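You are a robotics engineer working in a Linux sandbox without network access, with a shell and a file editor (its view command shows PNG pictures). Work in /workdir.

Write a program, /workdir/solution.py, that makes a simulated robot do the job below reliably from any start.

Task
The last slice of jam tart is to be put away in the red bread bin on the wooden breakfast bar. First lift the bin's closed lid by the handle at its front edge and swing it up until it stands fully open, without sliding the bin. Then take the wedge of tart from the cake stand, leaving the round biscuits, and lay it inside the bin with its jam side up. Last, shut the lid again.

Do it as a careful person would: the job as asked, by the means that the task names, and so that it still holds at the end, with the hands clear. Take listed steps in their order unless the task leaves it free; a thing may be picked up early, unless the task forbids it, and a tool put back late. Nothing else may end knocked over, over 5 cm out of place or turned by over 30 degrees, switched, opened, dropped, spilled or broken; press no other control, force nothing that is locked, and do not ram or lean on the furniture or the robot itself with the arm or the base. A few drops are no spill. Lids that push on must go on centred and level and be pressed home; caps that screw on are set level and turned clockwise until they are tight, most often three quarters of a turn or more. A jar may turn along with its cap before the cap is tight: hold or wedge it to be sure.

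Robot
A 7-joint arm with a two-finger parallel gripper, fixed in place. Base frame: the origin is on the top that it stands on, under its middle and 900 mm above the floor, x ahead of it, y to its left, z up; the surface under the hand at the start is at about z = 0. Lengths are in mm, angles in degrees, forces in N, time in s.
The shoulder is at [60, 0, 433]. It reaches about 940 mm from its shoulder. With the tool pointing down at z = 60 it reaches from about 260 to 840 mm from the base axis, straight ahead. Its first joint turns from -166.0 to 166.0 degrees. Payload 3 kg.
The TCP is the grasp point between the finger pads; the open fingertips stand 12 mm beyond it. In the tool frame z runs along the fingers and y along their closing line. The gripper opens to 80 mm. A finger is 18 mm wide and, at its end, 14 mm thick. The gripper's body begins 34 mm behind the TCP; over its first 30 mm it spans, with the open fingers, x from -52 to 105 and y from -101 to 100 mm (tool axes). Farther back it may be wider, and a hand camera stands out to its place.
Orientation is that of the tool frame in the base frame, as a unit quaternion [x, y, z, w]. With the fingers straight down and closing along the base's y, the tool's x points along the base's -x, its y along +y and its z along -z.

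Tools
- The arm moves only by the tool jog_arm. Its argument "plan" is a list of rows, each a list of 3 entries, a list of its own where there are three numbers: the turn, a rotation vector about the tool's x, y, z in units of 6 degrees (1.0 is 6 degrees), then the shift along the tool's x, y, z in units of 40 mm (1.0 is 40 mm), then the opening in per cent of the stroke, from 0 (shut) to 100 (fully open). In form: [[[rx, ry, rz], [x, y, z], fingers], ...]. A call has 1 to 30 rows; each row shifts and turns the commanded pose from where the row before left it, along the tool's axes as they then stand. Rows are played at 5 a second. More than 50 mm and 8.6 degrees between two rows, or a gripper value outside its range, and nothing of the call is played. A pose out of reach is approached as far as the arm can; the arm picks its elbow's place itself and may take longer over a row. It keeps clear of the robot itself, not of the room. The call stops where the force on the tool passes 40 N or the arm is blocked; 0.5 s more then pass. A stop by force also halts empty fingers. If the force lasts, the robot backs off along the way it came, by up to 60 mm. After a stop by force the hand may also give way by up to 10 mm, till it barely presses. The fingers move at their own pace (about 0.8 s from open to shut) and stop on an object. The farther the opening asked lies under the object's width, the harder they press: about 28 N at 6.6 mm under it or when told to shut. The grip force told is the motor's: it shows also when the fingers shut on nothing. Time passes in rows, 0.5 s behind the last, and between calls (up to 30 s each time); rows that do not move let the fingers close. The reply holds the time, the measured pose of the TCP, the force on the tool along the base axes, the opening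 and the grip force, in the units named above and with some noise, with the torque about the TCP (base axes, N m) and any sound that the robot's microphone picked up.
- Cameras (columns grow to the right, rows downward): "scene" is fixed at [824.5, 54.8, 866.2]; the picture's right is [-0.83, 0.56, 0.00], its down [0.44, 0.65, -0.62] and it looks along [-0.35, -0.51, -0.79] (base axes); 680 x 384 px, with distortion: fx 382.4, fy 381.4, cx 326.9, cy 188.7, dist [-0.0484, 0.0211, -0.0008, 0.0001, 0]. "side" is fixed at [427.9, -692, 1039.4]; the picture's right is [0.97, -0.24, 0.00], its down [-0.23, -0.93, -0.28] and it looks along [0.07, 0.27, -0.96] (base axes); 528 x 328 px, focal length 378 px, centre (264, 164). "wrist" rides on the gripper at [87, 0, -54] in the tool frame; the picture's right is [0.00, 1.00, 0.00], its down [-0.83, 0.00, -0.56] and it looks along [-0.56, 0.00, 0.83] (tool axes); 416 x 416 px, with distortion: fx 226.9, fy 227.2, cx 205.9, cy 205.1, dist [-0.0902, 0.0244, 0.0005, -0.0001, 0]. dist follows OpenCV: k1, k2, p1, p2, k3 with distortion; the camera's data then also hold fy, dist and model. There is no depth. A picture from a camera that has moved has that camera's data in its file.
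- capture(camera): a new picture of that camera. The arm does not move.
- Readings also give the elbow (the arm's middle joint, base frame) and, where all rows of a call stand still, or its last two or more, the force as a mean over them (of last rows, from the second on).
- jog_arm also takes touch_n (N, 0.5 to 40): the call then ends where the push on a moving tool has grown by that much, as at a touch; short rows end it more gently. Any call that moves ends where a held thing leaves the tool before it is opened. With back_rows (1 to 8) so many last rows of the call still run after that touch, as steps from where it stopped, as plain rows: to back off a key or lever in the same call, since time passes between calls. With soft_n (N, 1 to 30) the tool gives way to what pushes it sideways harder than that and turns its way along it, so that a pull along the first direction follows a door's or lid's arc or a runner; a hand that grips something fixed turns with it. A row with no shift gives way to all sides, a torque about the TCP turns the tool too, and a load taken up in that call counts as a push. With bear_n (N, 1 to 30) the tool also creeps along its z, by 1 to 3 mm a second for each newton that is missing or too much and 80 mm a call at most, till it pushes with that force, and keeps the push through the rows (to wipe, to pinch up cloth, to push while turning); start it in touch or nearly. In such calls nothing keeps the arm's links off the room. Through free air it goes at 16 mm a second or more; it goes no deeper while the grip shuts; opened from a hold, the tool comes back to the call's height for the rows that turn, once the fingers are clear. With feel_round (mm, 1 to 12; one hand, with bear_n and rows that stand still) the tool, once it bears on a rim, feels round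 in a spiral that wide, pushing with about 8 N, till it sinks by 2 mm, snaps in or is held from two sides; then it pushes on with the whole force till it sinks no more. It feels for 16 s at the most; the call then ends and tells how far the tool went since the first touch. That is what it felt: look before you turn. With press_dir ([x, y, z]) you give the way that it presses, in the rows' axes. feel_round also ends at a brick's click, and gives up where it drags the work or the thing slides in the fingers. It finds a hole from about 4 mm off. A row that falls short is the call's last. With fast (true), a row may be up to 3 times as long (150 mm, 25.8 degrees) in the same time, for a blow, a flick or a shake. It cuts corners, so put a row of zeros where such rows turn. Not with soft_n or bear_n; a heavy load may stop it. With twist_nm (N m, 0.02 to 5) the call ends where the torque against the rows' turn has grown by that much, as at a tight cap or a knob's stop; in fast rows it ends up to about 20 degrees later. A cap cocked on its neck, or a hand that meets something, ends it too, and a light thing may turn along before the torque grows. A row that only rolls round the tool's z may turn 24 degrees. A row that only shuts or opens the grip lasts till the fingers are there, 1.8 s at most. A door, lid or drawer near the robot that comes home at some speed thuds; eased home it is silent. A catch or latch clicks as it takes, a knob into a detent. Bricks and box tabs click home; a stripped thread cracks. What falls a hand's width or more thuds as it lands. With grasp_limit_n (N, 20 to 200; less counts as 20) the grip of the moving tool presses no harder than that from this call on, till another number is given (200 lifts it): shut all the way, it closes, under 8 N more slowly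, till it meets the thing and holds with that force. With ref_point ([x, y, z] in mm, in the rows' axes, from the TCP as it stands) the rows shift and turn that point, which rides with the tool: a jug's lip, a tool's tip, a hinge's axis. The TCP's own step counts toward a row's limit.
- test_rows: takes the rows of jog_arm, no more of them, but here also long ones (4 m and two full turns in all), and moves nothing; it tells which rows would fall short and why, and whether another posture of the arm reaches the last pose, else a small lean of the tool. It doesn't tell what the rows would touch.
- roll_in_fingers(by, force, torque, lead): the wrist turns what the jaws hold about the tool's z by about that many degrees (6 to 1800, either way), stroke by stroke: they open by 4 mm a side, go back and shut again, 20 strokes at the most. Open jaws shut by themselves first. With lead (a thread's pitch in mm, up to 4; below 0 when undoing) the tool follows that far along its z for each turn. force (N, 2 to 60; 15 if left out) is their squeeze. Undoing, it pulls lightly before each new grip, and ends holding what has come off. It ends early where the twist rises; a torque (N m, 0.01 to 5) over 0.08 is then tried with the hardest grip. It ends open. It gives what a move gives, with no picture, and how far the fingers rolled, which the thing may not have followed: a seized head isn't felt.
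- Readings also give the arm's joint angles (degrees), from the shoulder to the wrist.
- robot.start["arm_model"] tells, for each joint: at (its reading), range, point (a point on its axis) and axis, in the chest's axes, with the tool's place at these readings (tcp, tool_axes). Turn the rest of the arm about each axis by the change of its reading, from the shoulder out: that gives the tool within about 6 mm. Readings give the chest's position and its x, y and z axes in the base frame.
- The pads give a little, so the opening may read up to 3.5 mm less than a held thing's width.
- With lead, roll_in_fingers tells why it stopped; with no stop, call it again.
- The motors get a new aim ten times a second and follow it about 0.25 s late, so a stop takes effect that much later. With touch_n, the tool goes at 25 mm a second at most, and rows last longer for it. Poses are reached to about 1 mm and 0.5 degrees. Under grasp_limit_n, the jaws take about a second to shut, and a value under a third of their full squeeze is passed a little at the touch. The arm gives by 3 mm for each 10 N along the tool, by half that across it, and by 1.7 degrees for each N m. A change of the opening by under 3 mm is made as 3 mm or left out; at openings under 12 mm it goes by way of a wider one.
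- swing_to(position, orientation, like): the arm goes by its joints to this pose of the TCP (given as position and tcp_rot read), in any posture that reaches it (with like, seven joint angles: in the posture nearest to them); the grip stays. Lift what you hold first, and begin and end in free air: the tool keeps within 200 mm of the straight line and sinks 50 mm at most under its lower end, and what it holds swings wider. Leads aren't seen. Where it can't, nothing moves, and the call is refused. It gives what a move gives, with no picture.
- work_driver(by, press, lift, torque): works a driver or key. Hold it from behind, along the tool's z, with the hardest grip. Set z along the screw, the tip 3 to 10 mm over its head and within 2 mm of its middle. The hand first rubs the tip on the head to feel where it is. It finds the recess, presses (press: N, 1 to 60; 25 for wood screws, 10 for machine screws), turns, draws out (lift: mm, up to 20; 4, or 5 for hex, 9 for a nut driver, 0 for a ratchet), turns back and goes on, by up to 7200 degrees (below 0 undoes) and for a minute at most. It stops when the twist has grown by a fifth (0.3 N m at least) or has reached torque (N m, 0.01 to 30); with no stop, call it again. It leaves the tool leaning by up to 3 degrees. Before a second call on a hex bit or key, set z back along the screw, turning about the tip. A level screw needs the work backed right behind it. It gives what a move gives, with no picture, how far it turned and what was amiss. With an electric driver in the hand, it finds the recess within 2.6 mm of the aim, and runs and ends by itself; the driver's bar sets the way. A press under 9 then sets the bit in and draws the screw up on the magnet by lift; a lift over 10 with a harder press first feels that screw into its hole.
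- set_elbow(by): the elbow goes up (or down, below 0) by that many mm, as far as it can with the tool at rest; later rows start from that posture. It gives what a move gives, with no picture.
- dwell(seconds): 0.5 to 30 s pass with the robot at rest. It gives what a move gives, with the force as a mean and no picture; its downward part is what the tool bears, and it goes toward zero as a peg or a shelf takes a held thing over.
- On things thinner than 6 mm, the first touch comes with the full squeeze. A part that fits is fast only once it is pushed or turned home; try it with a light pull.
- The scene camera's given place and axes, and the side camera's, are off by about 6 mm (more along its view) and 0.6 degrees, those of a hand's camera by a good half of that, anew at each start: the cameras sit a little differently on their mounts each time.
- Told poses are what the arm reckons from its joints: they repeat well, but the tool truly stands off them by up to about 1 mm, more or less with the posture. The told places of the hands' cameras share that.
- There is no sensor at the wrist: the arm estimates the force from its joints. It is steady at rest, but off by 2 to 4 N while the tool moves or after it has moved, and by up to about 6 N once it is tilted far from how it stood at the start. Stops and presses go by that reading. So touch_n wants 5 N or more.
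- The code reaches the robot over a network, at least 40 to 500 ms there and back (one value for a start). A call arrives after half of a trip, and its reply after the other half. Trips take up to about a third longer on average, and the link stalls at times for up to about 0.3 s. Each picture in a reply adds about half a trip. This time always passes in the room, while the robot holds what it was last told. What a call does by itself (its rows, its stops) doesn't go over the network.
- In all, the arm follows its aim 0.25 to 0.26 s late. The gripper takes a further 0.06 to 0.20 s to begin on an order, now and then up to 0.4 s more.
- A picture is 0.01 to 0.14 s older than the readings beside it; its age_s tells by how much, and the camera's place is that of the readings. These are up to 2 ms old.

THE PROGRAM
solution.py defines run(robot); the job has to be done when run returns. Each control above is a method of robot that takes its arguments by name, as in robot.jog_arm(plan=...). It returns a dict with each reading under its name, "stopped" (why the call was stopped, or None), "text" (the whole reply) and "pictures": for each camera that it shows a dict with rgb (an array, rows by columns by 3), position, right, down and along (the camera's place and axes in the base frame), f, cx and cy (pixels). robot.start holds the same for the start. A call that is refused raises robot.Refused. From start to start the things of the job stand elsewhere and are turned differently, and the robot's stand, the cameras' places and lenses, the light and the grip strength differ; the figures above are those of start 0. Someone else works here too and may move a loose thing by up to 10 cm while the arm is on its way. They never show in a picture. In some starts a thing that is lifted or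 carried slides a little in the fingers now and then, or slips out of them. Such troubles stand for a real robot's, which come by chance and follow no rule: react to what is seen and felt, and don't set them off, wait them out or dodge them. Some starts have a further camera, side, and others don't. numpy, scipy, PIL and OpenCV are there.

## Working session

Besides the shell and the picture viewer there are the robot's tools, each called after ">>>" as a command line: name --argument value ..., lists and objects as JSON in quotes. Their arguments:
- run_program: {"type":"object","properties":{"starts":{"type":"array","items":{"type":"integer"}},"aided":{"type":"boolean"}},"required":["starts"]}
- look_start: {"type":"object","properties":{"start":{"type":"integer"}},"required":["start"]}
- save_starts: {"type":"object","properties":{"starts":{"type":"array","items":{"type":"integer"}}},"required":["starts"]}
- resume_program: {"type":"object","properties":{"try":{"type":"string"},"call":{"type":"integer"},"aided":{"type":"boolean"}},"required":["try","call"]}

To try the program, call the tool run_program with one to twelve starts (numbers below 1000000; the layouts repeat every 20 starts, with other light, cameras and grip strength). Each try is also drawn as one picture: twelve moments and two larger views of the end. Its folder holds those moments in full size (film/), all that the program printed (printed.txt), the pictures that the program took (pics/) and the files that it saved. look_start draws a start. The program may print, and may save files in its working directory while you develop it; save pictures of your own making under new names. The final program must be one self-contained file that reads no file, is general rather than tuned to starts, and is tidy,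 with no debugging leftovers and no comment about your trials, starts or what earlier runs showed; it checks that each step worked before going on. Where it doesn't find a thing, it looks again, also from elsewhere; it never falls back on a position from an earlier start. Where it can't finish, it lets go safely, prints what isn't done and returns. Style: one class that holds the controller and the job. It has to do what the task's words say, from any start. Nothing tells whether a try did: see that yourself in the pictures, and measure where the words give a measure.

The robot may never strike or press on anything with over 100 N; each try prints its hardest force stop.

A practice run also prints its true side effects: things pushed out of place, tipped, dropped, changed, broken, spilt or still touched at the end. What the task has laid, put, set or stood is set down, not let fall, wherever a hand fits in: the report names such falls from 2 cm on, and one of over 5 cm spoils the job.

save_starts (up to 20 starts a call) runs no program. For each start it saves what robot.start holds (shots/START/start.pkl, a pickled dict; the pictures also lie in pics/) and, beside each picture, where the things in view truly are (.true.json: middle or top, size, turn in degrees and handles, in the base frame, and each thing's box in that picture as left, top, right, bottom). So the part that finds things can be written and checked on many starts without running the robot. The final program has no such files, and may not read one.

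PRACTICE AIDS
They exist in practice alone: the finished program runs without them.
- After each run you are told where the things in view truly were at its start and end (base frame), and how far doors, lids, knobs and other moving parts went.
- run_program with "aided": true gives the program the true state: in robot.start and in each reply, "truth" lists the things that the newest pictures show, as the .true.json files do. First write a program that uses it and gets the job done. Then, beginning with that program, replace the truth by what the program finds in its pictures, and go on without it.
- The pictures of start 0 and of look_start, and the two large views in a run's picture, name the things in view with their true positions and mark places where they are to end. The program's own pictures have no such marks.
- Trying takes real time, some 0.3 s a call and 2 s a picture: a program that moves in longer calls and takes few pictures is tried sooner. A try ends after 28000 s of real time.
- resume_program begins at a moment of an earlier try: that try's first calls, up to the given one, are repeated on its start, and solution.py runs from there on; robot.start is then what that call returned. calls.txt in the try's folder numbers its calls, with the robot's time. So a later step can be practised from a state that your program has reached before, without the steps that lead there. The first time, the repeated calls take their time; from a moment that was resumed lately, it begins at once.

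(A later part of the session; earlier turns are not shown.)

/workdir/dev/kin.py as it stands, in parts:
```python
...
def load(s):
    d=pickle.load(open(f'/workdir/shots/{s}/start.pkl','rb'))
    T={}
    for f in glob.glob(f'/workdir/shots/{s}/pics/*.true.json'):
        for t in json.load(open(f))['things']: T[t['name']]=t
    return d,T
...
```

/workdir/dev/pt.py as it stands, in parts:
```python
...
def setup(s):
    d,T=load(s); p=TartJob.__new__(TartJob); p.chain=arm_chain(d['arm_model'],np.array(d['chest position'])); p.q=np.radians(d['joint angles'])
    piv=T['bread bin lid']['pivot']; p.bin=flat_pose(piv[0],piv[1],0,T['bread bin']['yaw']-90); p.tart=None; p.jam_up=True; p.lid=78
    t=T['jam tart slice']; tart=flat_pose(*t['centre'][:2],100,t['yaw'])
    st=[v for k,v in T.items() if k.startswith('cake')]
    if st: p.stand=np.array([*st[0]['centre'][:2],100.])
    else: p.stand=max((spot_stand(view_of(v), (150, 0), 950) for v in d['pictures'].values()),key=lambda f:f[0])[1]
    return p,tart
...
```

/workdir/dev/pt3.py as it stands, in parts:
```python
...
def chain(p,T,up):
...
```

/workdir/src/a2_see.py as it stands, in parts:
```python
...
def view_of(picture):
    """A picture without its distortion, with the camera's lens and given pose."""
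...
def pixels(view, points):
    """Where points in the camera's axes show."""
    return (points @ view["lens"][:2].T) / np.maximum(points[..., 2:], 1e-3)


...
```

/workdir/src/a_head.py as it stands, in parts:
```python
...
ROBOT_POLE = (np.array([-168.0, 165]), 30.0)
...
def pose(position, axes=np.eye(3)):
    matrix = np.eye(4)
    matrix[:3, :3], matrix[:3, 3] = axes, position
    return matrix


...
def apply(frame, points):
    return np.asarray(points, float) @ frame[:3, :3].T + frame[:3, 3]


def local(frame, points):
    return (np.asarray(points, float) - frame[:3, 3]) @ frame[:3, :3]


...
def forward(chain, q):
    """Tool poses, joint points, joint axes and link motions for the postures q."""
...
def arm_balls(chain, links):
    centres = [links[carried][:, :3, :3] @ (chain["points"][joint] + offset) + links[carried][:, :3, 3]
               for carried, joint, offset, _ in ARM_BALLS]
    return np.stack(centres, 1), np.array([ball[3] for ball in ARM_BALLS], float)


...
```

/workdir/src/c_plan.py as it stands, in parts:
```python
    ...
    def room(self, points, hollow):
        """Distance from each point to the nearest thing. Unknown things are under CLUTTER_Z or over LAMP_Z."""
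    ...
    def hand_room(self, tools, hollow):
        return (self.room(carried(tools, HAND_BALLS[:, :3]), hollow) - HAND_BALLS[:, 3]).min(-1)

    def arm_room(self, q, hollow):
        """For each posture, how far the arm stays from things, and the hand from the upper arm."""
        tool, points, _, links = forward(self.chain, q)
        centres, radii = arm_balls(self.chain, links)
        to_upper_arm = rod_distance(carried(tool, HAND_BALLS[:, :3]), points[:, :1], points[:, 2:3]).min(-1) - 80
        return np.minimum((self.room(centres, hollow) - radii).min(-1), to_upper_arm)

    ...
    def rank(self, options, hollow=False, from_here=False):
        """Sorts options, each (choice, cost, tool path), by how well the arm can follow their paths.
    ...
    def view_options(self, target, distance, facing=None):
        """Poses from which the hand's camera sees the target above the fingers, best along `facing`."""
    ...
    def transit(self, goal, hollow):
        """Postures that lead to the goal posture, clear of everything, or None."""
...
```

```bash
cd /workdir; cat src/d_look.py; cat src/e_job.py
```

```text
    # ------------------------------------------------------------ looking

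    def look(self, camera="wrist"):
        """A new view. One from the hand is corrected for the camera's seat and has the fingers masked."""
        view = view_of(self.robot.capture(camera=camera)["pictures"][camera])
        if camera == "wrist":
            if len(self.pad_views) < 9 and self.squeeze < 0.5:
                self.calibrate(dict(lens=view["lens"], light=view["light"], gap=self.gap))
            view["hand"] = view["eye"] @ np.linalg.inv(self.camera)
            view["eye"] = view["eye"] @ self.mount
            mask_hand(view, np.linalg.inv(self.camera @ self.mount), self.gap)
        return view

    def calibrate(self, view):
        """Works out how the hand's camera sits on its mount from where the finger pads show."""
        seen, (points, directions) = np.linalg.inv(self.camera), pad_edges(view["gap"])
        normals = across(view, seen, points, directions)[1]
        spots = pixels(view, apply(seen, points) - MOUNT_SHIFTS[:, None])
        soft = cv2.GaussianBlur(view["light"], (0, 0), 1.5)
        self.pad_scores += (sample(soft, spots + 3 * normals) - sample(soft, spots - 3 * normals)).mean(axis=1)
        self.pad_views.append(view)
        rough = pose(MOUNT_SHIFTS[self.pad_scores.argmax()])
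        values, share = fit_edges(self.pad_views, "light", lambda view, _: pad_edges(view["gap"]),
                                  lambda values, _: np.linalg.inv(self.camera @ rough @ nudge(values)),
                                  np.array([6, 6, 6, 0.4, 0.4, 0.4]), (4, 2, 2))
        if share > 0.5:
            self.mount = rough @ nudge(values)

    def look_from_above(self, target, distance, facing=None):
        """Takes the open hand to where its camera sees the target. False if it can't get there."""
        if self.opening < 80:
            self.fingers(80)
        return self.take_up(self.view_options(target, distance, facing), hollow=self.lid_is(LID_OPEN, 5)) is not None

    def survey(self, with_stand):
        """Finds the bin roughly, and the stand if asked: with all cameras, from here and then from elsewhere."""
        bin_found, stand_found = False, not with_stand
        for bearing in (None, 0, 50, -50, 100, -100):
            if bearing is not None and not self.look_from_above(turn(UP, bearing) @ (600, 0, STAND_Z), 520):
                continue
            views = [self.look(camera) for camera in self.cameras]
            if not bin_found:
                share, frame = max((spot_bin(view, self.lid) for view in views), key=lambda find: find[0])
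                if share > 0.6:
                    self.bin, self.bin_views, bin_found = frame, [], True
            if not stand_found:
                share, middle = max((spot_stand(view, (150, 0), 950) for view in views), key=lambda find: find[0])
                if share > 0.25:
                    self.stand, stand_found = middle, True
            if bin_found and stand_found:
                return
        raise RuntimeError("the cake stand was not found" if bin_found else "the bread bin was not found")

    def see_bin(self, view):
        """Refines the bin's pose and the lid's angle by a view from the hand. False if it isn't as expected."""
        def fit(views, guess):
            return fit_model(views, "red", [view["model"] for view in views], 8, guess,
                             (15, 15, 0.3, 0.03, 0.03, 4), (16, 8, 4, 2))

        view["model"] = bin_model(self.lid)
        frame, share = fit([view], self.bin)
        lid = lid_angle(view, frame, self.lid)
        if lid is None:
            return False
        if self.lid_is(lid, 3):
            lid = self.lid
        else:
            view["model"] = bin_model(lid)
            frame, share = fit([view], self.bin)
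        if share < 0.5:
            return False
        unmoved = apart(frame, self.bin)[0] < 8
        self.bin_views = self.bin_views[-3:] * bool(unmoved) + [view]
        self.bin, self.lid = upright(fit(self.bin_views, frame)[0], 0), lid
        return True

    def study_bin(self):
        """Measures the bin and its lid from above, searching anew if need be. Returns the view."""
        for distance in (420, 500, 360):
            self.look_from_above(apply(self.bin, (70, 0, 130)), distance, -self.bin[:3, :3] @ (0.55, 0, 0.83))
            view = self.look()
            if self.see_bin(view):
                return view
            self.survey(with_stand=False)
        raise RuntimeError("the bread bin could not be measured")

    def lid_is(self, angle, within):
        return abs(self.lid - angle) <= within

    def support(self, place):
        """The height of what lies under a place: the stand's plate, the bin's floor or the bar."""
        x, y, _ = local(self.bin, place)
        if np.linalg.norm(place[:2] - self.stand[:2]) < STAND_RADIUS - 10 and place[2] > STAND_Z - 30:
            return STAND_Z
        return HINGE_Z if BIN_BACK < x < LID_RADIUS and abs(y) < BIN_INNER_HALF else BAR_Z

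    def see_tart(self, view):
        """Finds the tart and which side is up, where it was or anywhere in the view. False if it doesn't show."""
        def fit(jam_up, guess):
            frame, share = fit_tart([view], jam_up, guess, LYING_FLAT)
            sure = share > 0.6 and has_tart_colours(view, jam_up, frame)
            return share * sure, jam_up, guess @ upright(np.linalg.inv(guess) @ frame, 0)

        finds = [(0.0, True, None) if self.tart is None else fit(self.jam_up, self.tart)]
        if finds[0][0] < 0.7:
            for jam_up, guess in tart_guesses(view, STAND_Z) + tart_guesses(view, BAR_Z):
                spot = pixels(view, local(view["eye"], apply(guess, TART_TOP * UP)))
                floor = max(self.support(on_level(view, spot, z + TART_TOP)) for z in (STAND_Z, HINGE_Z))
                for z in (floor, floor / 2, 0.0) if floor == BAR_Z else (floor,):
                    finds.append(fit(jam_up, flat_pose(*on_level(view, spot, z + TART_TOP)[:2], z, yaw_of(guess))))
        share, jam_up, frame = max(finds, key=lambda find: find[0])
        if share:
            self.tart, self.jam_up = frame, jam_up
        return share > 0

    def lies_on(self, floor):
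        return all(self.support(corner) == floor for corner in apply(self.tart, TART_OUTLINE))

    def measure_tart(self, view):
        """Looks at a tart that may lie aslant, or at any height, from two more sides. False if they disagree."""
        views = [view]
        for side in (0.45, -0.45):
            if self.look_from_above(self.tart[:3, 3], 220, -self.bin[:3, :3] @ (0.35, side, 0.82)):
                views.append(self.look())
        sight = self.tart[:3, 3] - view["eye"][:3, 3]
        frame, share = max((fit_tart(views, self.jam_up, shifted(self.tart, sight * rise / sight[2]), LYING_ANYHOW)
                            for rise in (0, -12, 12)), key=lambda find: find[1])
        for z in (0.0, self.support(apply(frame, (BALANCE, 0, 0)) + 5 * self.bin[:3, 0])):
            if np.all(np.less(apart(frame, upright(frame, z)), (10, 12) if z == HINGE_Z else (5, 4))):
                frame = upright(fit_tart(views, self.jam_up, upright(frame, z), LYING_FLAT)[0], z)
        in_clutter = local(self.bin, frame[:3, 3])[0] > CLEAR_X     # other things there may look a little like it
        if share > (0.7 if in_clutter else 0.45):
            self.tart = frame
            return True
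        if in_clutter:
            self.tart = None
        return False

    def find_tart(self):
        """Looks for the tart where it was last seen, then on the stand, in the bin and around them."""
        into_bin = -self.bin[:3, :3] @ (0.6, 0, 0.8)
        side = np.sign(local(self.bin, self.stand)[1])
        places = [(self.stand, None)]
        places += [(apply(self.bin, (x, side * y, BAR_Z)), into_bin) for x, y in SEARCH_ON_BAR]
        places += [(apply(self.bin, (x, side * y, 0)), None) for x, y in SEARCH_ON_COUNTER]
        if self.tart is not None:
            places.insert(0, (self.tart[:3, 3], None if self.lies_on(STAND_Z) else into_bin))
        views = []
        for distance in (320, 230):
            for place, facing in places:
                if self.look_from_above(place, distance, facing):
                    view = self.look()
                    views.append(view)
                    share, middle = spot_stand(view, self.stand, 120)
                    if share > 0.4:
                        self.stand = middle
                    if self.see_tart(view) and (self.lies_on(STAND_Z) or self.lies_on(HINGE_Z)
                                                or self.measure_tart(view)):
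                        return
            frame = spot_edgewise(views)
            if frame is not None:
                self.tart, self.jam_up = frame, False
                return
        raise RuntimeError("the tart is nowhere to be seen")

    def see_held(self, taken, pinch=BALANCE):
        """How the tart, once at `taken` in the tool frame, sits between the fingers now: by how many degrees
        its crust has tipped down, how far its lowest point has sunk, and how well that matches the view."""
        view = self.look()
        level, tips = view["hand"] @ taken, np.arange(-48, 33, 4)
        frames = [level @ turned_about((pinch, 0, TART_THICK / 2), (0, 1, 0), tip) for tip in tips]
        matches = tart_matches(view, self.jam_up, frames)
        best = np.argmax(matches - 0.001 * np.abs(tips))
        lowest = carried(np.array([level, frames[best]]), TART_OUTLINE)[..., 2].min(axis=1)
        return tips[best], max(lowest[0] - lowest[1], 0.0), matches[best]

    def tart_is_inside(self):
        """Whether the tart lies jam up on the bin's floor, clear of the lid's way."""
        front = local(self.bin, apply(self.tart, TART_OUTLINE))[:, 0].max()
        return self.jam_up and self.lies_on(HINGE_Z) and front < LID_RADIUS - 7

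    # ------------------------------------------------------------ the lid

    def grasp_handle(self, hold):
        """Goes in from the stand-off, aiming anew by each picture, and shuts the fingers on the handle."""
        planned = self.bin @ handle_grip(hold, self.lid)
        self.opening = HANDLE_OPENING
        for back in (55, 0):
            if not self.see_bin(self.look()):
                return False
            grip = self.bin @ handle_grip(hold, self.lid)
            if apart(grip, planned)[0] > 25:
                return False
            if not (self.glide([backed(grip, back)]) if back else self.feel([grip], 5, 12)):
                return False
        self.wait(0.5)
        self.fingers(0)
        self.wait(0.5)
        return self.has_handle()

    def has_handle(self):
        return 5 < self.gap < 13 and self.squeeze > 8

    def note_lid(self, hold):
        """Takes the lid's angle from where the fingers hold its handle."""
        x, _, z = local(self.bin, apply(self.tool, local(handle_grip(hold, 0), handle_point(0, hold[-1]))))
        self.lid = float(np.clip(np.degrees(np.arctan2(z - HINGE_Z, x)) - HANDLE_ANGLE, 0, LID_OPEN))

    def swing_lid(self, hold, end):
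        """Leads the held lid round its hinge, slowly at the last, and eases it against its stop."""
        def grips(angles):
            return [self.bin @ handle_grip(hold, angle) for angle in angles]

        way = np.sign(end - self.lid)
        for short, slow in ((50, False), (30, False), (10, False), (2, True)):
            if way * (end - self.lid) > short + 1:
                goals = grips(np.linspace(self.lid, end - way * short, 9)[1:])
                arrived = self.feel(goals, 2.5, 10, held=True) if slow else self.glide(goals, held=True)
                self.note_lid(hold)
                if not arrived or not self.has_handle():
                    return
        for _ in range(4):
            before = self.tool
            self.glide(grips([end + 1.5 * way]), step=0.6, held=True, touch_n=6)
            self.note_lid(hold)
            if apart(self.tool, before)[0] < 1 or not self.has_handle():
                return

    def move_lid(self, end):
        """Takes the lid by its handle to the angle `end`. False if it doesn't get there."""
        for _ in range(3):
            hold = self.take_up(self.lid_options(self.lid, end))
            if hold is not None:
                stand_off = self.tool
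                try:
                    if self.grasp_handle(hold):
                        self.swing_lid(hold, end)
                        stand_off = backed(self.tool, 90)
                finally:
                    self.fingers(HANDLE_OPENING)
                    self.glide(between(self.tool, stand_off, 4)[:1], step=8)
                    self.glide([stand_off])
            if hold is None or not self.see_bin(self.look()):
                self.study_bin()
            if self.lid_is(end, 1.5):
                return True
            if end == 0 and self.lid_is(5, 4):
                break
        return False

    # ------------------------------------------------------------ the tart

    def reach_tart(self, grip):
        """Lowers the open fingers round the tart, aiming anew by each picture. False if it isn't there."""
        planned, jam_up = self.tart, self.jam_up
        for height in (50, 23, 0):
            if not self.see_tart(self.look()) or self.jam_up != jam_up:
                return False
            if np.any(np.greater(apart(self.tart, planned), (15, 12))):
                return False
            goal = self.over(self.tart, grip, height)
            arrived = self.glide([goal], step=12) if height else self.feel([goal], 3, 8)
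            if not arrived and (height or apart(self.tool, goal)[0] > 6 or not self.glide([shifted(self.tool, UP)])):
                return False
        return self.see_held(np.linalg.inv(self.tool) @ self.tart)[2] > 0.25

    def pinch_tart(self, opening, enough):
        """Shuts the fingers to the opening and lets them settle; if they hardly press, it tries a little deeper.
        False if nothing is held."""
        opening = round(opening) + 0.1      # the jaws settle best on a whole millimetre
        least = opening - 2
        for _ in range(3):
            self.fingers(opening)
            forces = []
            while len(forces) < 5 or (max(forces[-5:]) > 3 and len(forces) < 16):
                self.wait(0.5)
                forces.append(self.squeeze)
            self.opening = self.gap - 0.3       # any other opening could set the jaws moving again
            force = np.mean(forces[-5:])
            if force > enough:
                return True
            opening = max(opening - np.ceil((enough + 0.2 - force) / TART_STIFFNESS), least)
            self.fingers(self.opening + 4)
        return False

    def has_tart(self):
        """Whether the fingers still press on it. The grip is so light that one low reading tells nothing."""
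        for _ in range(4):
            if self.squeeze > 0.35:
                return True
            self.wait(0.5)
        return False

    def move_held(self, goals, step, **how):
        """Carries the tart through the poses, going on after a light touch or a false alarm of its loss.
        False if it is lost or the hand gets no farther."""
        for _ in range(4):
            arrived = self.glide(goals, step=step, spin=3, **how)
            mild = any(words in (self.stopped or "") for words in ("held thing", "as was asked"))
            if not self.has_tart():
                return False
            if arrived or not mild:
                return arrived
            goals = self.remaining(goals)
        return False

    def take_tart(self, grip, pinch, enough):
        """Goes down to the tart and pinches it at that x. Returns the tool's pose in its frame, or None."""
        self.opening = tart_width(pinch) + 4.5
        if not self.reach_tart(grip):
            return None
        taken = np.linalg.inv(self.tart) @ self.tool
        opening = tart_width(pinch + taken[0, 3] - grip[0, 3]) - self.squash
        return taken if self.pinch_tart(opening, enough) else None

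    def carry_tart(self, path):
        """Lifts the tart, carries it along the path and sets it down. If it hangs badly at first or the way
        is barred, it is put back. False if it doesn't get to the end."""
        taken, sag = np.linalg.inv(path[0]) @ self.tart, 0.0
        for first, last, step in ((1, 2, 4), (2, 7, 12), (7, 11, 12), (11, 16, 12)):
            going = self.move_held([shifted(goal, min(sag, 15) * UP) for goal in path[first:last]], step)
            self.tart = upright(self.tool @ taken, self.support(self.tool[:3, 3]))
            if going and self.jam_up:       # plain pastry doesn't stand out enough from the wood to be judged
                tip, sag, _ = self.see_held(taken)
                if first == 1 and sag > 10:
                    self.balance = np.clip(self.balance + np.clip(tip / 6, -3, 3), BALANCE - 5, BALANCE + 5)
                    going = False
            if not going:
                self.squash = min(self.squash + 0.2, SQUASH + 0.4)
                if self.has_tart():
                    self.move_held(self.remaining(path[::-1]), 4, touch_n=8)
                return False
        self.move_held(path[-1:], 2.5, touch_n=8)
        return True

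    def move_tart(self, places):
        """Takes the tart from where it lies to one of the places in the bin. True if it was set down there."""
        choice = self.take_up(self.carry_options(self.tart, places), hollow=True)
        if choice is None:
            self.rake_tart()
            return False
        grip, route = choice
        taken = self.take_tart(grip, self.balance, LIGHT_PINCH)
        path = None if taken is None else self.carry_path(self.tart, taken, route)
        laid = path is not None and self.carry_tart(path)
        self.fingers(tart_width(self.balance) + 8)
        self.glide(self.way_out(path) if laid else [shifted(self.tool, 30 * UP)], step=12)
        return laid

    def turn_tart(self):
        """Turns the tart over where it lies. False if there is no room for that."""
        choice = self.take_up(self.turn_options(self.tart), hollow=True)
        if choice is None:
            return False
        grip, way, away = choice
        taken = self.take_tart(grip, TURN_PINCH - 3, FIRM_PINCH)
        if taken is not None:
            path = list(self.tart @ turn_path(taken, way, away))
            if all(self.move_held(path[first:last], 6) for first, last in ((1, 5), (5, 8), (8, 14), (14, 16))):
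                pivot = -self.see_held(np.linalg.inv(taken), TURN_PINCH)[0]
                self.feel(list(self.tart @ turn_path(taken, way, away, pivot))[16:], 5, 8)
        self.fingers(75)
        self.glide([backed(self.tool, 70)], step=10)
        return True

    def rake_tart(self):
        """Slides a fallen tart that the fingers can't get round into the open, each time in another direction."""
        if self.support(self.tart[:3, 3]) == STAND_Z:
            return
        path = self.take_up(self.rake_options(self.tart, next(self.rake_bearings)), hollow=True)
        if path is not None:
            self.fingers(4)
            there = self.feel(path[1:3], 4, 8)
            self.glide(path[4:] if there and self.feel(path[3:4], 4, 6) else [shifted(self.tool, 20 * UP)], step=10)

    def tip_tart(self):
        """Lays a tart that has come to stand on an edge flat again, by a nudge: a slow push only slides it."""
        path = self.take_up(self.tip_options(self.tart), hollow=True)
        if path is None:
            raise RuntimeError("the tart stands on its edge out of the hand's reach")
        self.fingers(4)
        if self.feel(path[1:2], 4, 8):
            self.glide(path[2:3], step=49.5)
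        self.glide([shifted(self.tool, 40 * UP)], step=10)
        self.tart = upright(self.tart, self.support(self.tart[:3, 3]))

    def put_tart(self):
        """Brings the tart into the bin, jam up. Wherever it has fallen, it is taken up and set down anew."""
        laid, found = False, []
        for _ in range(14):
            self.find_tart()
            if laid and self.tart_is_inside():
                return
            laid, found = False, found + [self.tart]
            if self.tart[2, 2] < 0.5:
                self.tip_tart()
            elif len(found) > 2 and max(apart(found[-3], self.tart)) < 4 and not self.lies_on(STAND_Z):
                self.rake_tart()
                found = []
            elif self.jam_up:
                laid = self.move_tart(PLACES)
            elif self.support(self.tart[:3, 3]) != HINGE_Z or not self.turn_tart():
                self.move_tart(self.turning_places())
        self.find_tart()
        if not self.tart_is_inside():
            raise RuntimeError("the tart could not be laid in with its jam side up")

    # ------------------------------------------------------------ the whole job

    def let_go(self):
        """Sets down what the fingers still hold, opens them and draws the hand back."""
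        if self.opening < 80 and self.has_tart():
            if not self.has_handle():
                drop = self.tool[2, 3] - TIP_LENGTH - self.support(self.tool[:3, 3])
                self.feel([shifted(self.tool, -drop * UP)], 4, 8)
            self.fingers(self.gap + 14)
            self.feel([backed(self.tool, 60)], 5, 10)

    def run(self):
        steps = ["open the lid", "lay the tart in the bin", "shut the lid"]
        done = 0
        try:
            self.survey(with_stand=True)
            self.study_bin()
            for _ in range(2):
                done = 0
                if not self.move_lid(LID_OPEN):
                    raise RuntimeError("the lid does not stand fully open")
                done = 1
                self.put_tart()
                done = 2
                shut = self.move_lid(0.0)
                self.tart = None
                view = self.study_bin()
                if shut and self.lid_is(0, 1.5) and not self.see_tart(view):
                    print("Done: the tart lies in the bin and the lid is shut.")
                    return
            raise RuntimeError("the lid is not shut over the tart")
        except (RuntimeError, self.robot.Refused) as trouble:
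            print(f"Not done: {', '.join(steps[done:])} ({trouble}).")
            self.let_go()
```

```bash
cd /workdir; cat dev/cov.py | head -20; cat dev/kin.py | head -30; ls runs/062_start242 runs/062_start242/pics; ls shots
```

```text
exec(open('/workdir/dev/pt.py').read().split("if __name__")[0])
d0,_=load(0)
TOOL0=pose(d0['position'],Rotation.from_quat(d0['tcp_rot']).as_matrix()); V0=view_of(d0['pictures']['wrist']); CAM=np.linalg.inv(TOOL0)@V0['eye']
mask_hand(V0,np.linalg.inv(CAM),80)
XS,YS=np.arange(-100,561,10),np.arange(-400,751,10)
RING=np.array([(60*np.cos(a),60*np.sin(a),10) for a in np.radians(range(0,360,45))])
def cover(p,tool,side):
    G=np.stack(np.meshgrid(XS,YS*side,indexing='ij'),-1); Z=np.where(G[...,0]>240,0,20)
    P=apply(p.bin,np.dstack([G,Z]))[...,None,:]+RING
    eye=tool@CAM; ok=(sample(V0['clear'],pixels(V0,local(eye,P)))>0).mean(-1)>0.85
    C=P.mean(-2); ok&=np.linalg.norm(C-eye[:3,3],axis=-1)<500
    ok&=np.abs(C-on_level(dict(V0,eye=eye),V0['lens'][:2,2],36))[...,:2].max(-1)<260
    L=C[...,None,:]+np.linspace(0.03,1,40)[:,None]*(eye[:3,3]-C)[...,None,:]
    hid=(bin_distance(local(p.bin,L),True)<2).any(-1)|((stand_distance(L,p.stand,110)<0)&(L[...,2]>85)).any(-1)
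    return ok&~hid
def search(s,places):
    p,t=setup(s); p.camera=CAM; side=np.sign(local(p.bin,p.stand)[1]); tot=0; miss=[]
    for place,facing,dist in places(p,side):
        r=p.rank(p.view_options(place,dist,facing),True)
        if not r: miss.append(local(p.bin,place)[:2].round()); continue
import pickle,json,glob,numpy as np
from scipy.spatial.transform import Rotation as Rot
def load(s):
    d=pickle.load(open(f'/workdir/shots/{s}/start.pkl','rb'))
    T={}
    for f in glob.glob(f'/workdir/shots/{s}/pics/*.true.json'):
        for t in json.load(open(f))['things']: T[t['name']]=t
    return d,T
class Arm:
    def __init__(s,start):
        m=start['arm_model']; c=np.array(start['chest position'])
        s.at=np.radians(m['at']); s.lim=np.radians(m['range'])
        s.pt=np.array(m['point'])+c; s.ax=np.array(m['axis']); s.ax/=np.linalg.norm(s.ax,axis=1)[:,None]
        s.p0=np.array(m['tcp'])+c; s.R0=np.array(m['tool_axes']).T
    def fk(s,q):
        R=np.eye(3);t=np.zeros(3);P=[];A=[]
        for i in range(7):
            P.append(R@s.pt[i]+t);A.append(R@s.ax[i])
            Ri=Rot.from_rotvec(s.ax[i]*(q[i]-s.at[i])).as_matrix()
            t=t+R@(s.pt[i]-Ri@s.pt[i]);R=R@Ri
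        return R@s.p0+t,R@s.R0,np.array(P),np.array(A)
if __name__=='__main__':
    np.set_printoptions(precision=2,suppress=True)
    for s in (0,1,6):
        d,T=load(s);a=Arm(d)
        p,R,P,A=a.fk(np.zeros(7));print(p,R,P,A,sep='\n')
    for s in range(20):
        d,T=load(s);print(s,d['joint angles'],d['chest position'])
runs/062_start242:
calls.txt
film
film.png
pics
printed.txt
solution.py

runs/062_start242/pics:
000_scene.json
000_scene.png
000_side.json
000_side.png
000_wrist.json
000_wrist.png
001_scene.json
001_scene.png
002_wrist.json
002_wrist.png
003_side.json
003_side.png
004_wrist.json
004_wrist.png
005_wrist.json
005_wrist.png
007_wrist.json
007_wrist.png
008_wrist.json
008_wrist.png
0
1
10
11
12
13
14
15
16
17
18
19
2
242
3
4
5
6
7
8
9
```

```bash
cd /workdir/dev; cat > pt12.py <<'E'
exec(open('/workdir/dev/pt.py').read().split("if __name__")[0])
def full(s):
    p,t=setup(s); d,_=load(s); p.lid=0
    p.tool=pose(d['position'],Rotation.from_quat(d['tcp_rot']).as_matrix()); p.camera=np.linalg.inv(p.tool)@view_of(d['pictures']['wrist'])['eye']
    return p
if __name__=='__main__':
  for s in map(int,sys.argv[1:]):
    p=full(s)
    tools,pts,_,links=forward(p.chain,p.q[None]); c,r=arm_balls(p.chain,links)
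    print(s,'q',np.degrees(p.q),'tcp',p.tool[:3,3],'hand room',p.hand_room(tools,False),'arm room',p.arm_room(p.q[None],False),(p.room(c,False)-r))
    print(np.degrees(p.chain['limits']))
    r=p.rank(p.view_options(apply(p.bin,(70,0,130)),420,-p.bin[:3,:3]@(0.55,0,0.83)))
    print(len(r))
    tried=[]
    for ch,Q in r:
        if any(np.abs(Q[0]-q).max()<0.3 for q in tried): continue
        tried.append(Q[0]); m=p.transit(Q[0],False); print(np.degrees(Q[0]),None if m is None else len(m))
        if len(tried)==6: break
E
python3 pt12.py 242
```

```text
242 q [ 66. -40.  48. 136.  30.  75.  98.] tcp [-168.  346.  475.] hand room [51.] arm room [-14.] [[127.  74.  49.  55.  -7. -14.  25.   9.  57. 104. 103. 104. 105. 105.]]
[[-164.  -99. -164.   28. -164.  -33. -209.]
 [ 164.   99.  164.  174.  164.  140.  119.]]
293
[ 55.  10.  34. 110.  -7.  47.   2.] None
[ 31.  16.  61. 110. -18.  48.  10.] None
[ 87.   8.   0. 110.   1.  47.  -3.] None
[120.  10. -34. 110.   8.  47.  -8.] None
[144.  16. -60. 110.  20.  49. -15.] None
[ 49.  -5.  40. 140.  14.  14. -14.] None
```

```bash
cd /workdir; ls runs/062_start242/film; python3 -c "
from PIL import Image
import glob
a=Image.open('runs/062_start242/pics/000_scene.png');b=Image.open('runs/062_start242/pics/000_side.png')
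print(a.size,b.size)
W=Image.new('RGB',(1400,1400));W.paste(a.resize((int(a.width*1.8),int(a.height*1.8))),(0,0));W.paste(b.resize((int(b.width*1.8),int(b.height*1.8))),(0,int(a.height*1.8)));W.save('/tmp/v.png')"
```

```text
00_0s.png
01_0s.png
02_0s.png
03_0s.png
04_0s.png
05_6s.png
06_6s.png
07_11s.png
08_11s.png
09_11s.png
10_12s.png
11_12s.png
(680, 384) (528, 328)
```

View /tmp/v.png

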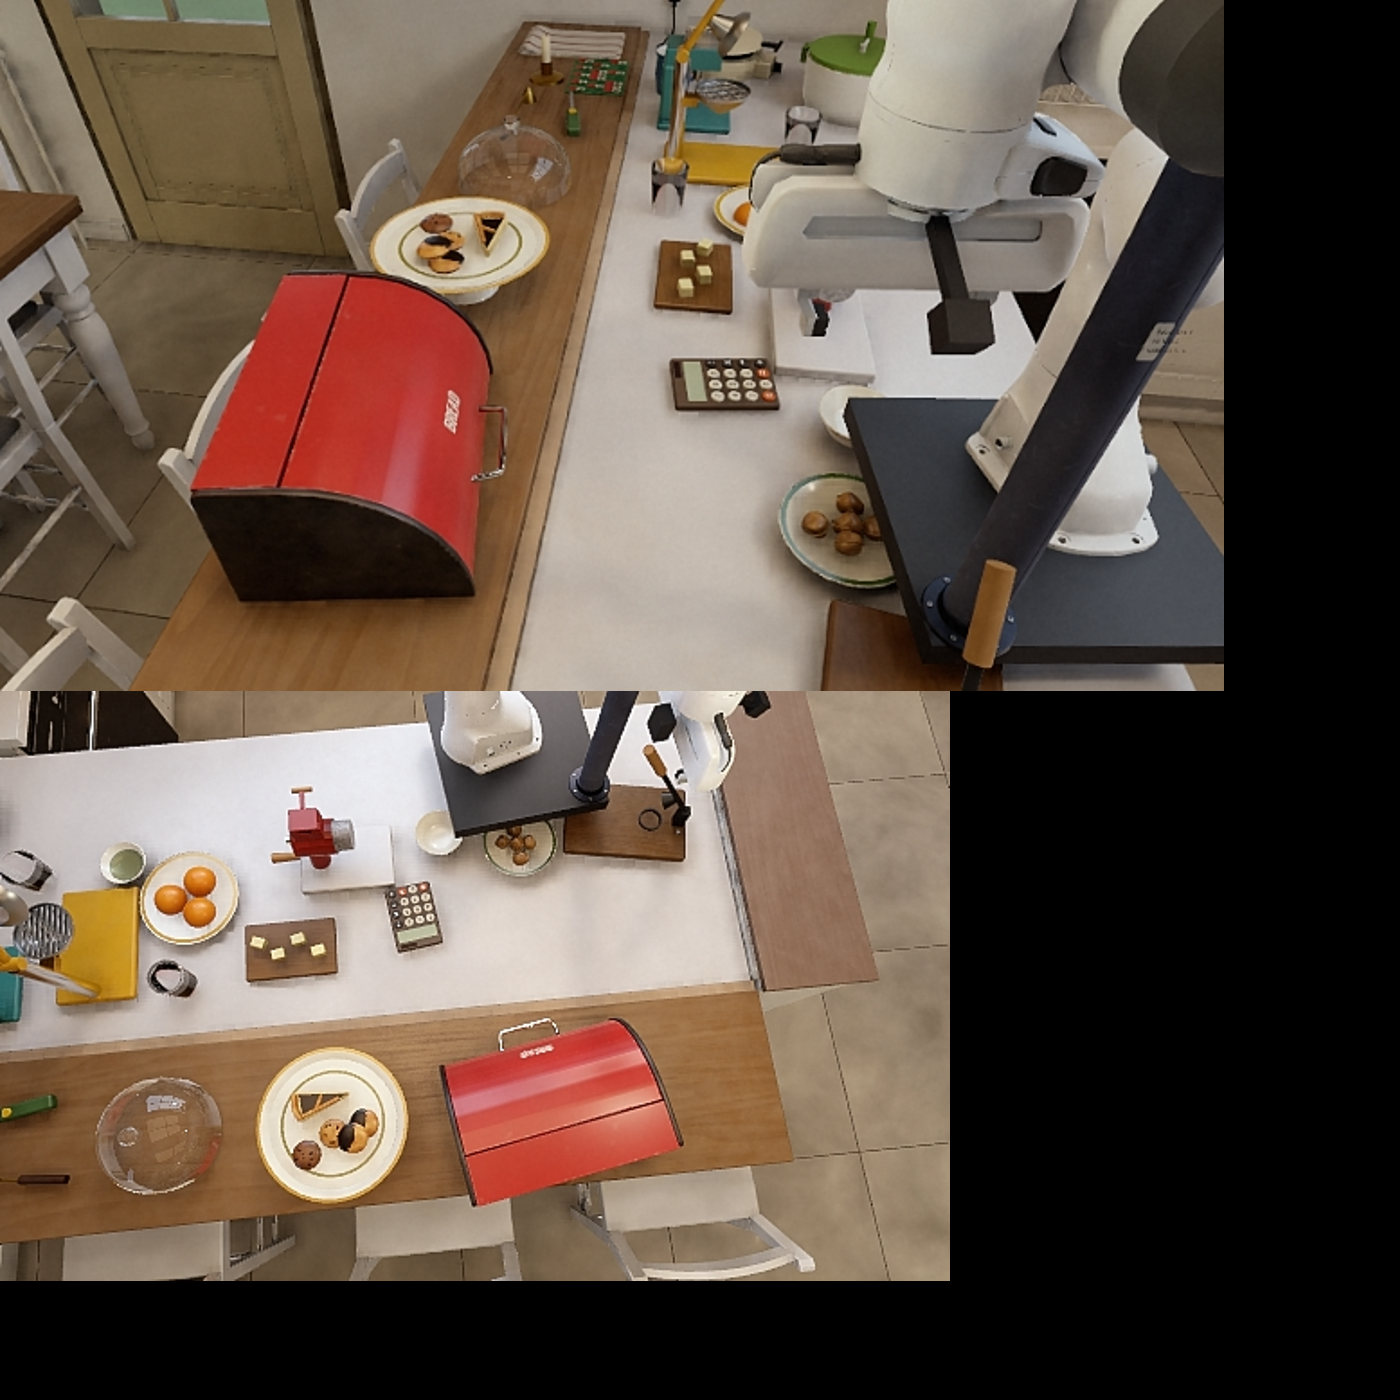

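View /workdir/runs/062_start242/film/00_0s.png

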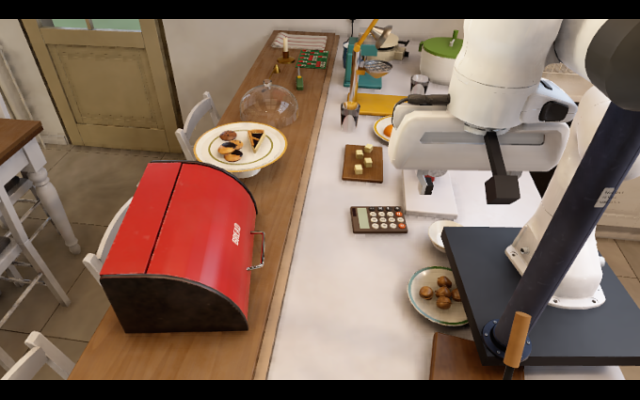

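```bash
cd /workdir/dev; cat > pt13.py <<'E'
exec(open('/workdir/dev/pt12.py').read().split("if __name__")[0]+'if __name__")[0])\n'+open('/workdir/dev/pt12.py').read().split("\n",1)[1].split("if __name__")[0])
for s in list(range(20))+[242]:
    p=full(s)
    tools,pts,_,links=forward(p.chain,p.q[None]); c,r=arm_balls(p.chain,links)
    rr=(p.room(c,False)-r)[0]; i=rr.argmin()
    print(s,'q',np.degrees(p.q),'tcp',p.tool[:3,3],'hand',p.hand_room(tools,False),'arm',p.arm_room(p.q[None],False),i,c[0,i],'shoulder',p.chain['points'][0])
E
python3 pt13.py; grep -h "" /workdir/runs/062_start242/pics/000_scene.json | head -40
```

```text
0 q [-28. -29.  -4. 147.  -2.  62. -30.] tcp [ 384. -206.  434.] hand [185.] arm [22.] 2 [ 68. -21. 788.] shoulder [ 60.  -0. 433.]
1 q [ 76. -30.   2. 155.   1.  55.  77.] tcp [135. 354. 386.] hand [110.] arm [36.] 2 [ 57.  18. 774.] shoulder [ 60.   0. 433.]
2 q [ 65. -25.  35. 134.  15.  68.  92.] tcp [-51. 428. 470.] hand [155.] arm [5.] 4 [-83. 182. 741.] shoulder [ 60.   0. 433.]
3 q [ 48. -28.   2. 151.   1.  57.  49.] tcp [304. 290. 402.] hand [176.] arm [29.] 2 [ 75.  25. 781.] shoulder [ 60.   0. 433.]
4 q [ 17. -22.   2. 141.   1.  61.  18.] tcp [461. 136. 437.] hand [212.] arm [15.] 2 [116.  23. 795.] shoulder [ 60.   0. 433.]
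5 q [ 16. -18.   2. 144.   1.  55.  18.] tcp [466. 134. 397.] hand [204.] arm [25.] 2 [138.  29. 785.] shoulder [ 60.   0. 433.]
6 q [  8. -19. -31. 145. -12.  53. -14.] tcp [ 454. -172.  380.] hand [205.] arm [34.] 2 [125. -90. 776.] shoulder [ 60.   0. 433.]
7 q [ 41. -15.  -6. 144.  -2.  51.  36.] tcp [416. 249. 375.] hand [220.] arm [31.] 2 [150.  51. 779.] shoulder [ 60.   0. 433.]
8 q [ 42. -11.   2. 139.   0.  52.  43.] tcp [397. 319. 380.] hand [259.] arm [30.] 2 [152.  89. 780.] shoulder [ 60.   0. 433.]
9 q [ 25. -16.   2. 145.   1.  51.  26.] tcp [444. 195. 376.] hand [210.] arm [31.] 2 [146.  48. 779.] shoulder [ 60.   0. 433.]
10 q [ 58. -13.  49. 125.  11.  64. 102.] tcp [-111.  472.  449.] hand [173.] arm [9.] 4 [-103.  229.  732.] shoulder [ 60.  -0. 433.]
11 q [-11. -29.  -1. 145.  -0.  64. -11.] tcp [443. -78. 446.] hand [182.] arm [17.] 2 [ 80.  -6. 793.] shoulder [ 60.  -0. 433.]
12 q [-44.  -3.  -1. 132.  -0.  51. -46.] tcp [ 412. -360.  369.] hand [245.] arm [37.] 2 [ 179. -122.  773.] shoulder [ 60.   0. 433.]
13 q [-101.  -17.    0.  134.    0.   63. -101.] tcp [ -31. -447.  449.] hand [248.] arm [10.] 2 [ 42. -87. 800.] shoulder [ 60.   0. 433.]
14 q [ 12. -21.   2. 140.   1.  61.  14.] tcp [473. 108. 437.] hand [213.] arm [15.] 2 [121.  21. 795.] shoulder [ 60.   0. 433.]
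15 q [ 30. -38. -13. 147.  -8.  70.  22.] tcp [399.  88. 472.] hand [160.] arm [26.] 2 [ 44. -57. 784.] shoulder [ 60.   0. 433.]
16 q [-92.  -1.  -1. 123.   0.  57. -92.] tcp [  39. -534.  404.] hand [262.] arm [29.] 2 [  53. -182.  781.] shoulder [ 60.  -0. 433.]
17 q [ 76.  -9.   3. 127.   0.  62.  79.] tcp [153. 491. 445.] hand [267.] arm [12.] 2 [ 82. 132. 798.] shoulder [ 60.   0. 433.]
18 q [-99. -15.  -0. 130.  -0.  65. -99.] tcp [ -13. -462.  467.] hand [256.] arm [5.] 2 [ 45. -92. 805.] shoulder [ 60.  -0. 433.]
19 q [-108.  -19.   -1.  140.   -0.   59. -109.] tcp [ -85. -409.  425.] hand [156.] arm [17.] 2 [ 33. -71. 793.] shoulder [ 60.   0. 433.]
242 q [ 66. -40.  48. 136.  30.  75.  98.] tcp [-168.  346.  475.] hand [51.] arm [-14.] 5 [-224.  161.  704.] shoulder [ 60.  -0. 433.]
{"position": [-582.4, 545.0, 801.3], "right": [0.0075, -1.0, 0.0], "down": [-0.6433, -0.0048, -0.7656], "along": [0.7656, 0.0057, -0.6433], "f": 444.4, "cx": 326.9, "cy": 188.7, "fy": 443.3, "dist": [-0.0484, 0.0211, -0.0008, 0.0001, 0], "model": "radial", "age_s": 0.06}
```

```bash
cd /workdir/dev; cat > pole.py <<'E'
exec(open('/workdir/dev/pt.py').read().split("if __name__")[0])
from PIL import Image
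out=[]
for s in list(range(20))+[242]:
    d,_=load(s)
    for cam in ('scene','side'):
        if cam not in d['pictures']: continue
        v=view_of(d['pictures'][cam]); im=d['pictures'][cam]['rgb'].copy()
        zs=np.arange(100,1101,100); P=np.array([(*ROBOT_POLE[0],z) for z in zs]); L=local(v['eye'],P); px=pixels(v,L)
        ok=(L[:,2]>50)&(px[:,0]>0)&(px[:,0]<im.shape[1])&(px[:,1]>0)&(px[:,1]<im.shape[0])
        top=zs[ok].max() if ok.any() else 0
        print(s,cam,top)
        if top>=600:
            im=cv2.resize(im,None,fx=1,fy=1)
            for z,q,o in zip(zs,px,ok):
                if o: cv2.circle(im,tuple(int(x) for x in q),2,(0,255,0),-1); cv2.putText(im,str(z),(int(q[0])+14,int(q[1])+4),0,0.4,(0,255,0))
            cv2.putText(im,f'{s} {cam}',(5,15),0,0.6,(255,255,0)); out.append(im)
W=Image.new('RGB',(1360,384*((len(out[:8])+1)//2)))
for i,im in enumerate(out[:8]): W.paste(Image.fromarray(im),(680*(i%2),384*(i//2)))
W.save('/tmp/v.png')
E
python3 pole.py | tr '\n' ';'
```

```text
0 scene 0;0 side 0;1 scene 500;1 side 800;2 scene 500;2 side 300;3 scene 0;3 side 100;4 scene 0;4 side 900;5 scene 0;5 side 1100;6 scene 0;6 side 300;7 scene 0;7 side 0;8 scene 400;8 side 0;9 scene 0;9 side 0;10 scene 0;10 side 0;11 scene 200;11 side 300;12 scene 0;12 side 0;13 scene 400;13 side 0;14 scene 0;14 side 0;15 scene 0;15 side 0;16 scene 0;16 side 0;17 scene 500;17 side 0;18 scene 500;18 side 0;19 scene 0;242 scene 500;242 side 300;
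```

View /tmp/v.png

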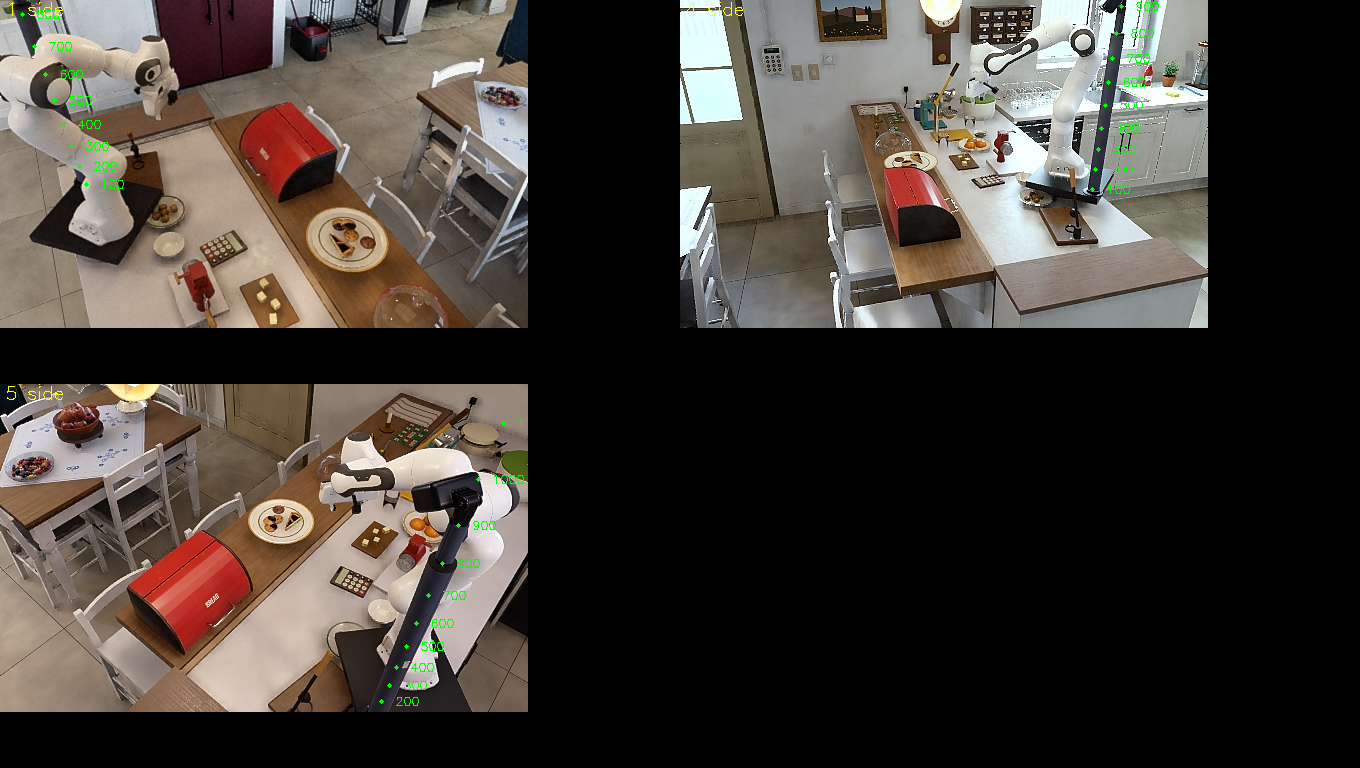

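```bash
cd /workdir/dev; cat > pole2.py <<'E'
exec(open('/workdir/dev/pt13.py').read().split("for s in list")[0])
from PIL import Image
s=int(sys.argv[1]); p=full(s); d,_=load(s)
tools,pts,_,links=forward(p.chain,p.q[None]); c,r=arm_balls(p.chain,links)
print(pts[0]); print(np.c_[c[0],r,np.linalg.norm(c[0,:,:2]-ROBOT_POLE[0],axis=1)]); print(d['elbow'])
v=view_of(d['pictures']['scene']); im=cv2.resize(d['pictures']['scene']['rgb'],None,fx=2,fy=2)
im=cv2.copyMakeBorder(im,400,0,0,400,0)
def pp(P): return (pixels(v,local(v['eye'],P))*2+(0,400)).astype(int)
for z in range(100,801,100): q=pp(np.array([*ROBOT_POLE[0],z])); cv2.circle(im,tuple(map(int,q)),3,(0,255,0),-1); cv2.putText(im,str(z),(int(q[0])+14,int(q[1])+4),0,0.6,(0,255,0))
for i,(x,rr) in enumerate(zip(c[0],r)):
    L=local(v['eye'],x); q=pp(x); cv2.circle(im,tuple(map(int,q)),int(2*444*rr/np.linalg.norm(L)),(255,255,0),1); cv2.putText(im,str(i),tuple(map(int,q)),0,0.6,(255,0,0))
Image.fromarray(im).save('/tmp/v.png')
E
python3 pole2.py 242
```

```text
[[  60.   -0.  433.]
 [  60.   -0.  433.]
 [ -24. -186.  674.]
 [ -63. -122.  710.]
 [-156.  258.  682.]
 [-156.  258.  682.]
 [-168.  346.  575.]]
[[-109. -135.  683.   60.  306.]
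 [ -17. -109.  736.   60.  313.]
 [-115.  -43.  761.   60.  214.]
 [-125.   28.  743.   58.  143.]
 [-174.   90.  725.   52.   75.]
 [-224.  161.  704.   40.   56.]
 [-235.  248.  682.   52.  107.]
 [-176.  256.  682.   52.   91.]
 [-162.  302.  682.   50.  137.]
 [-168.  346.  712.   47.  181.]
 [-168.  346.  682.   48.  181.]
 [-168.  346.  652.   47.  181.]
 [-168.  346.  627.   46.  181.]
 [-168.  346.  602.   46.  181.]]
[-62.8, -122.2, 709.9]
```

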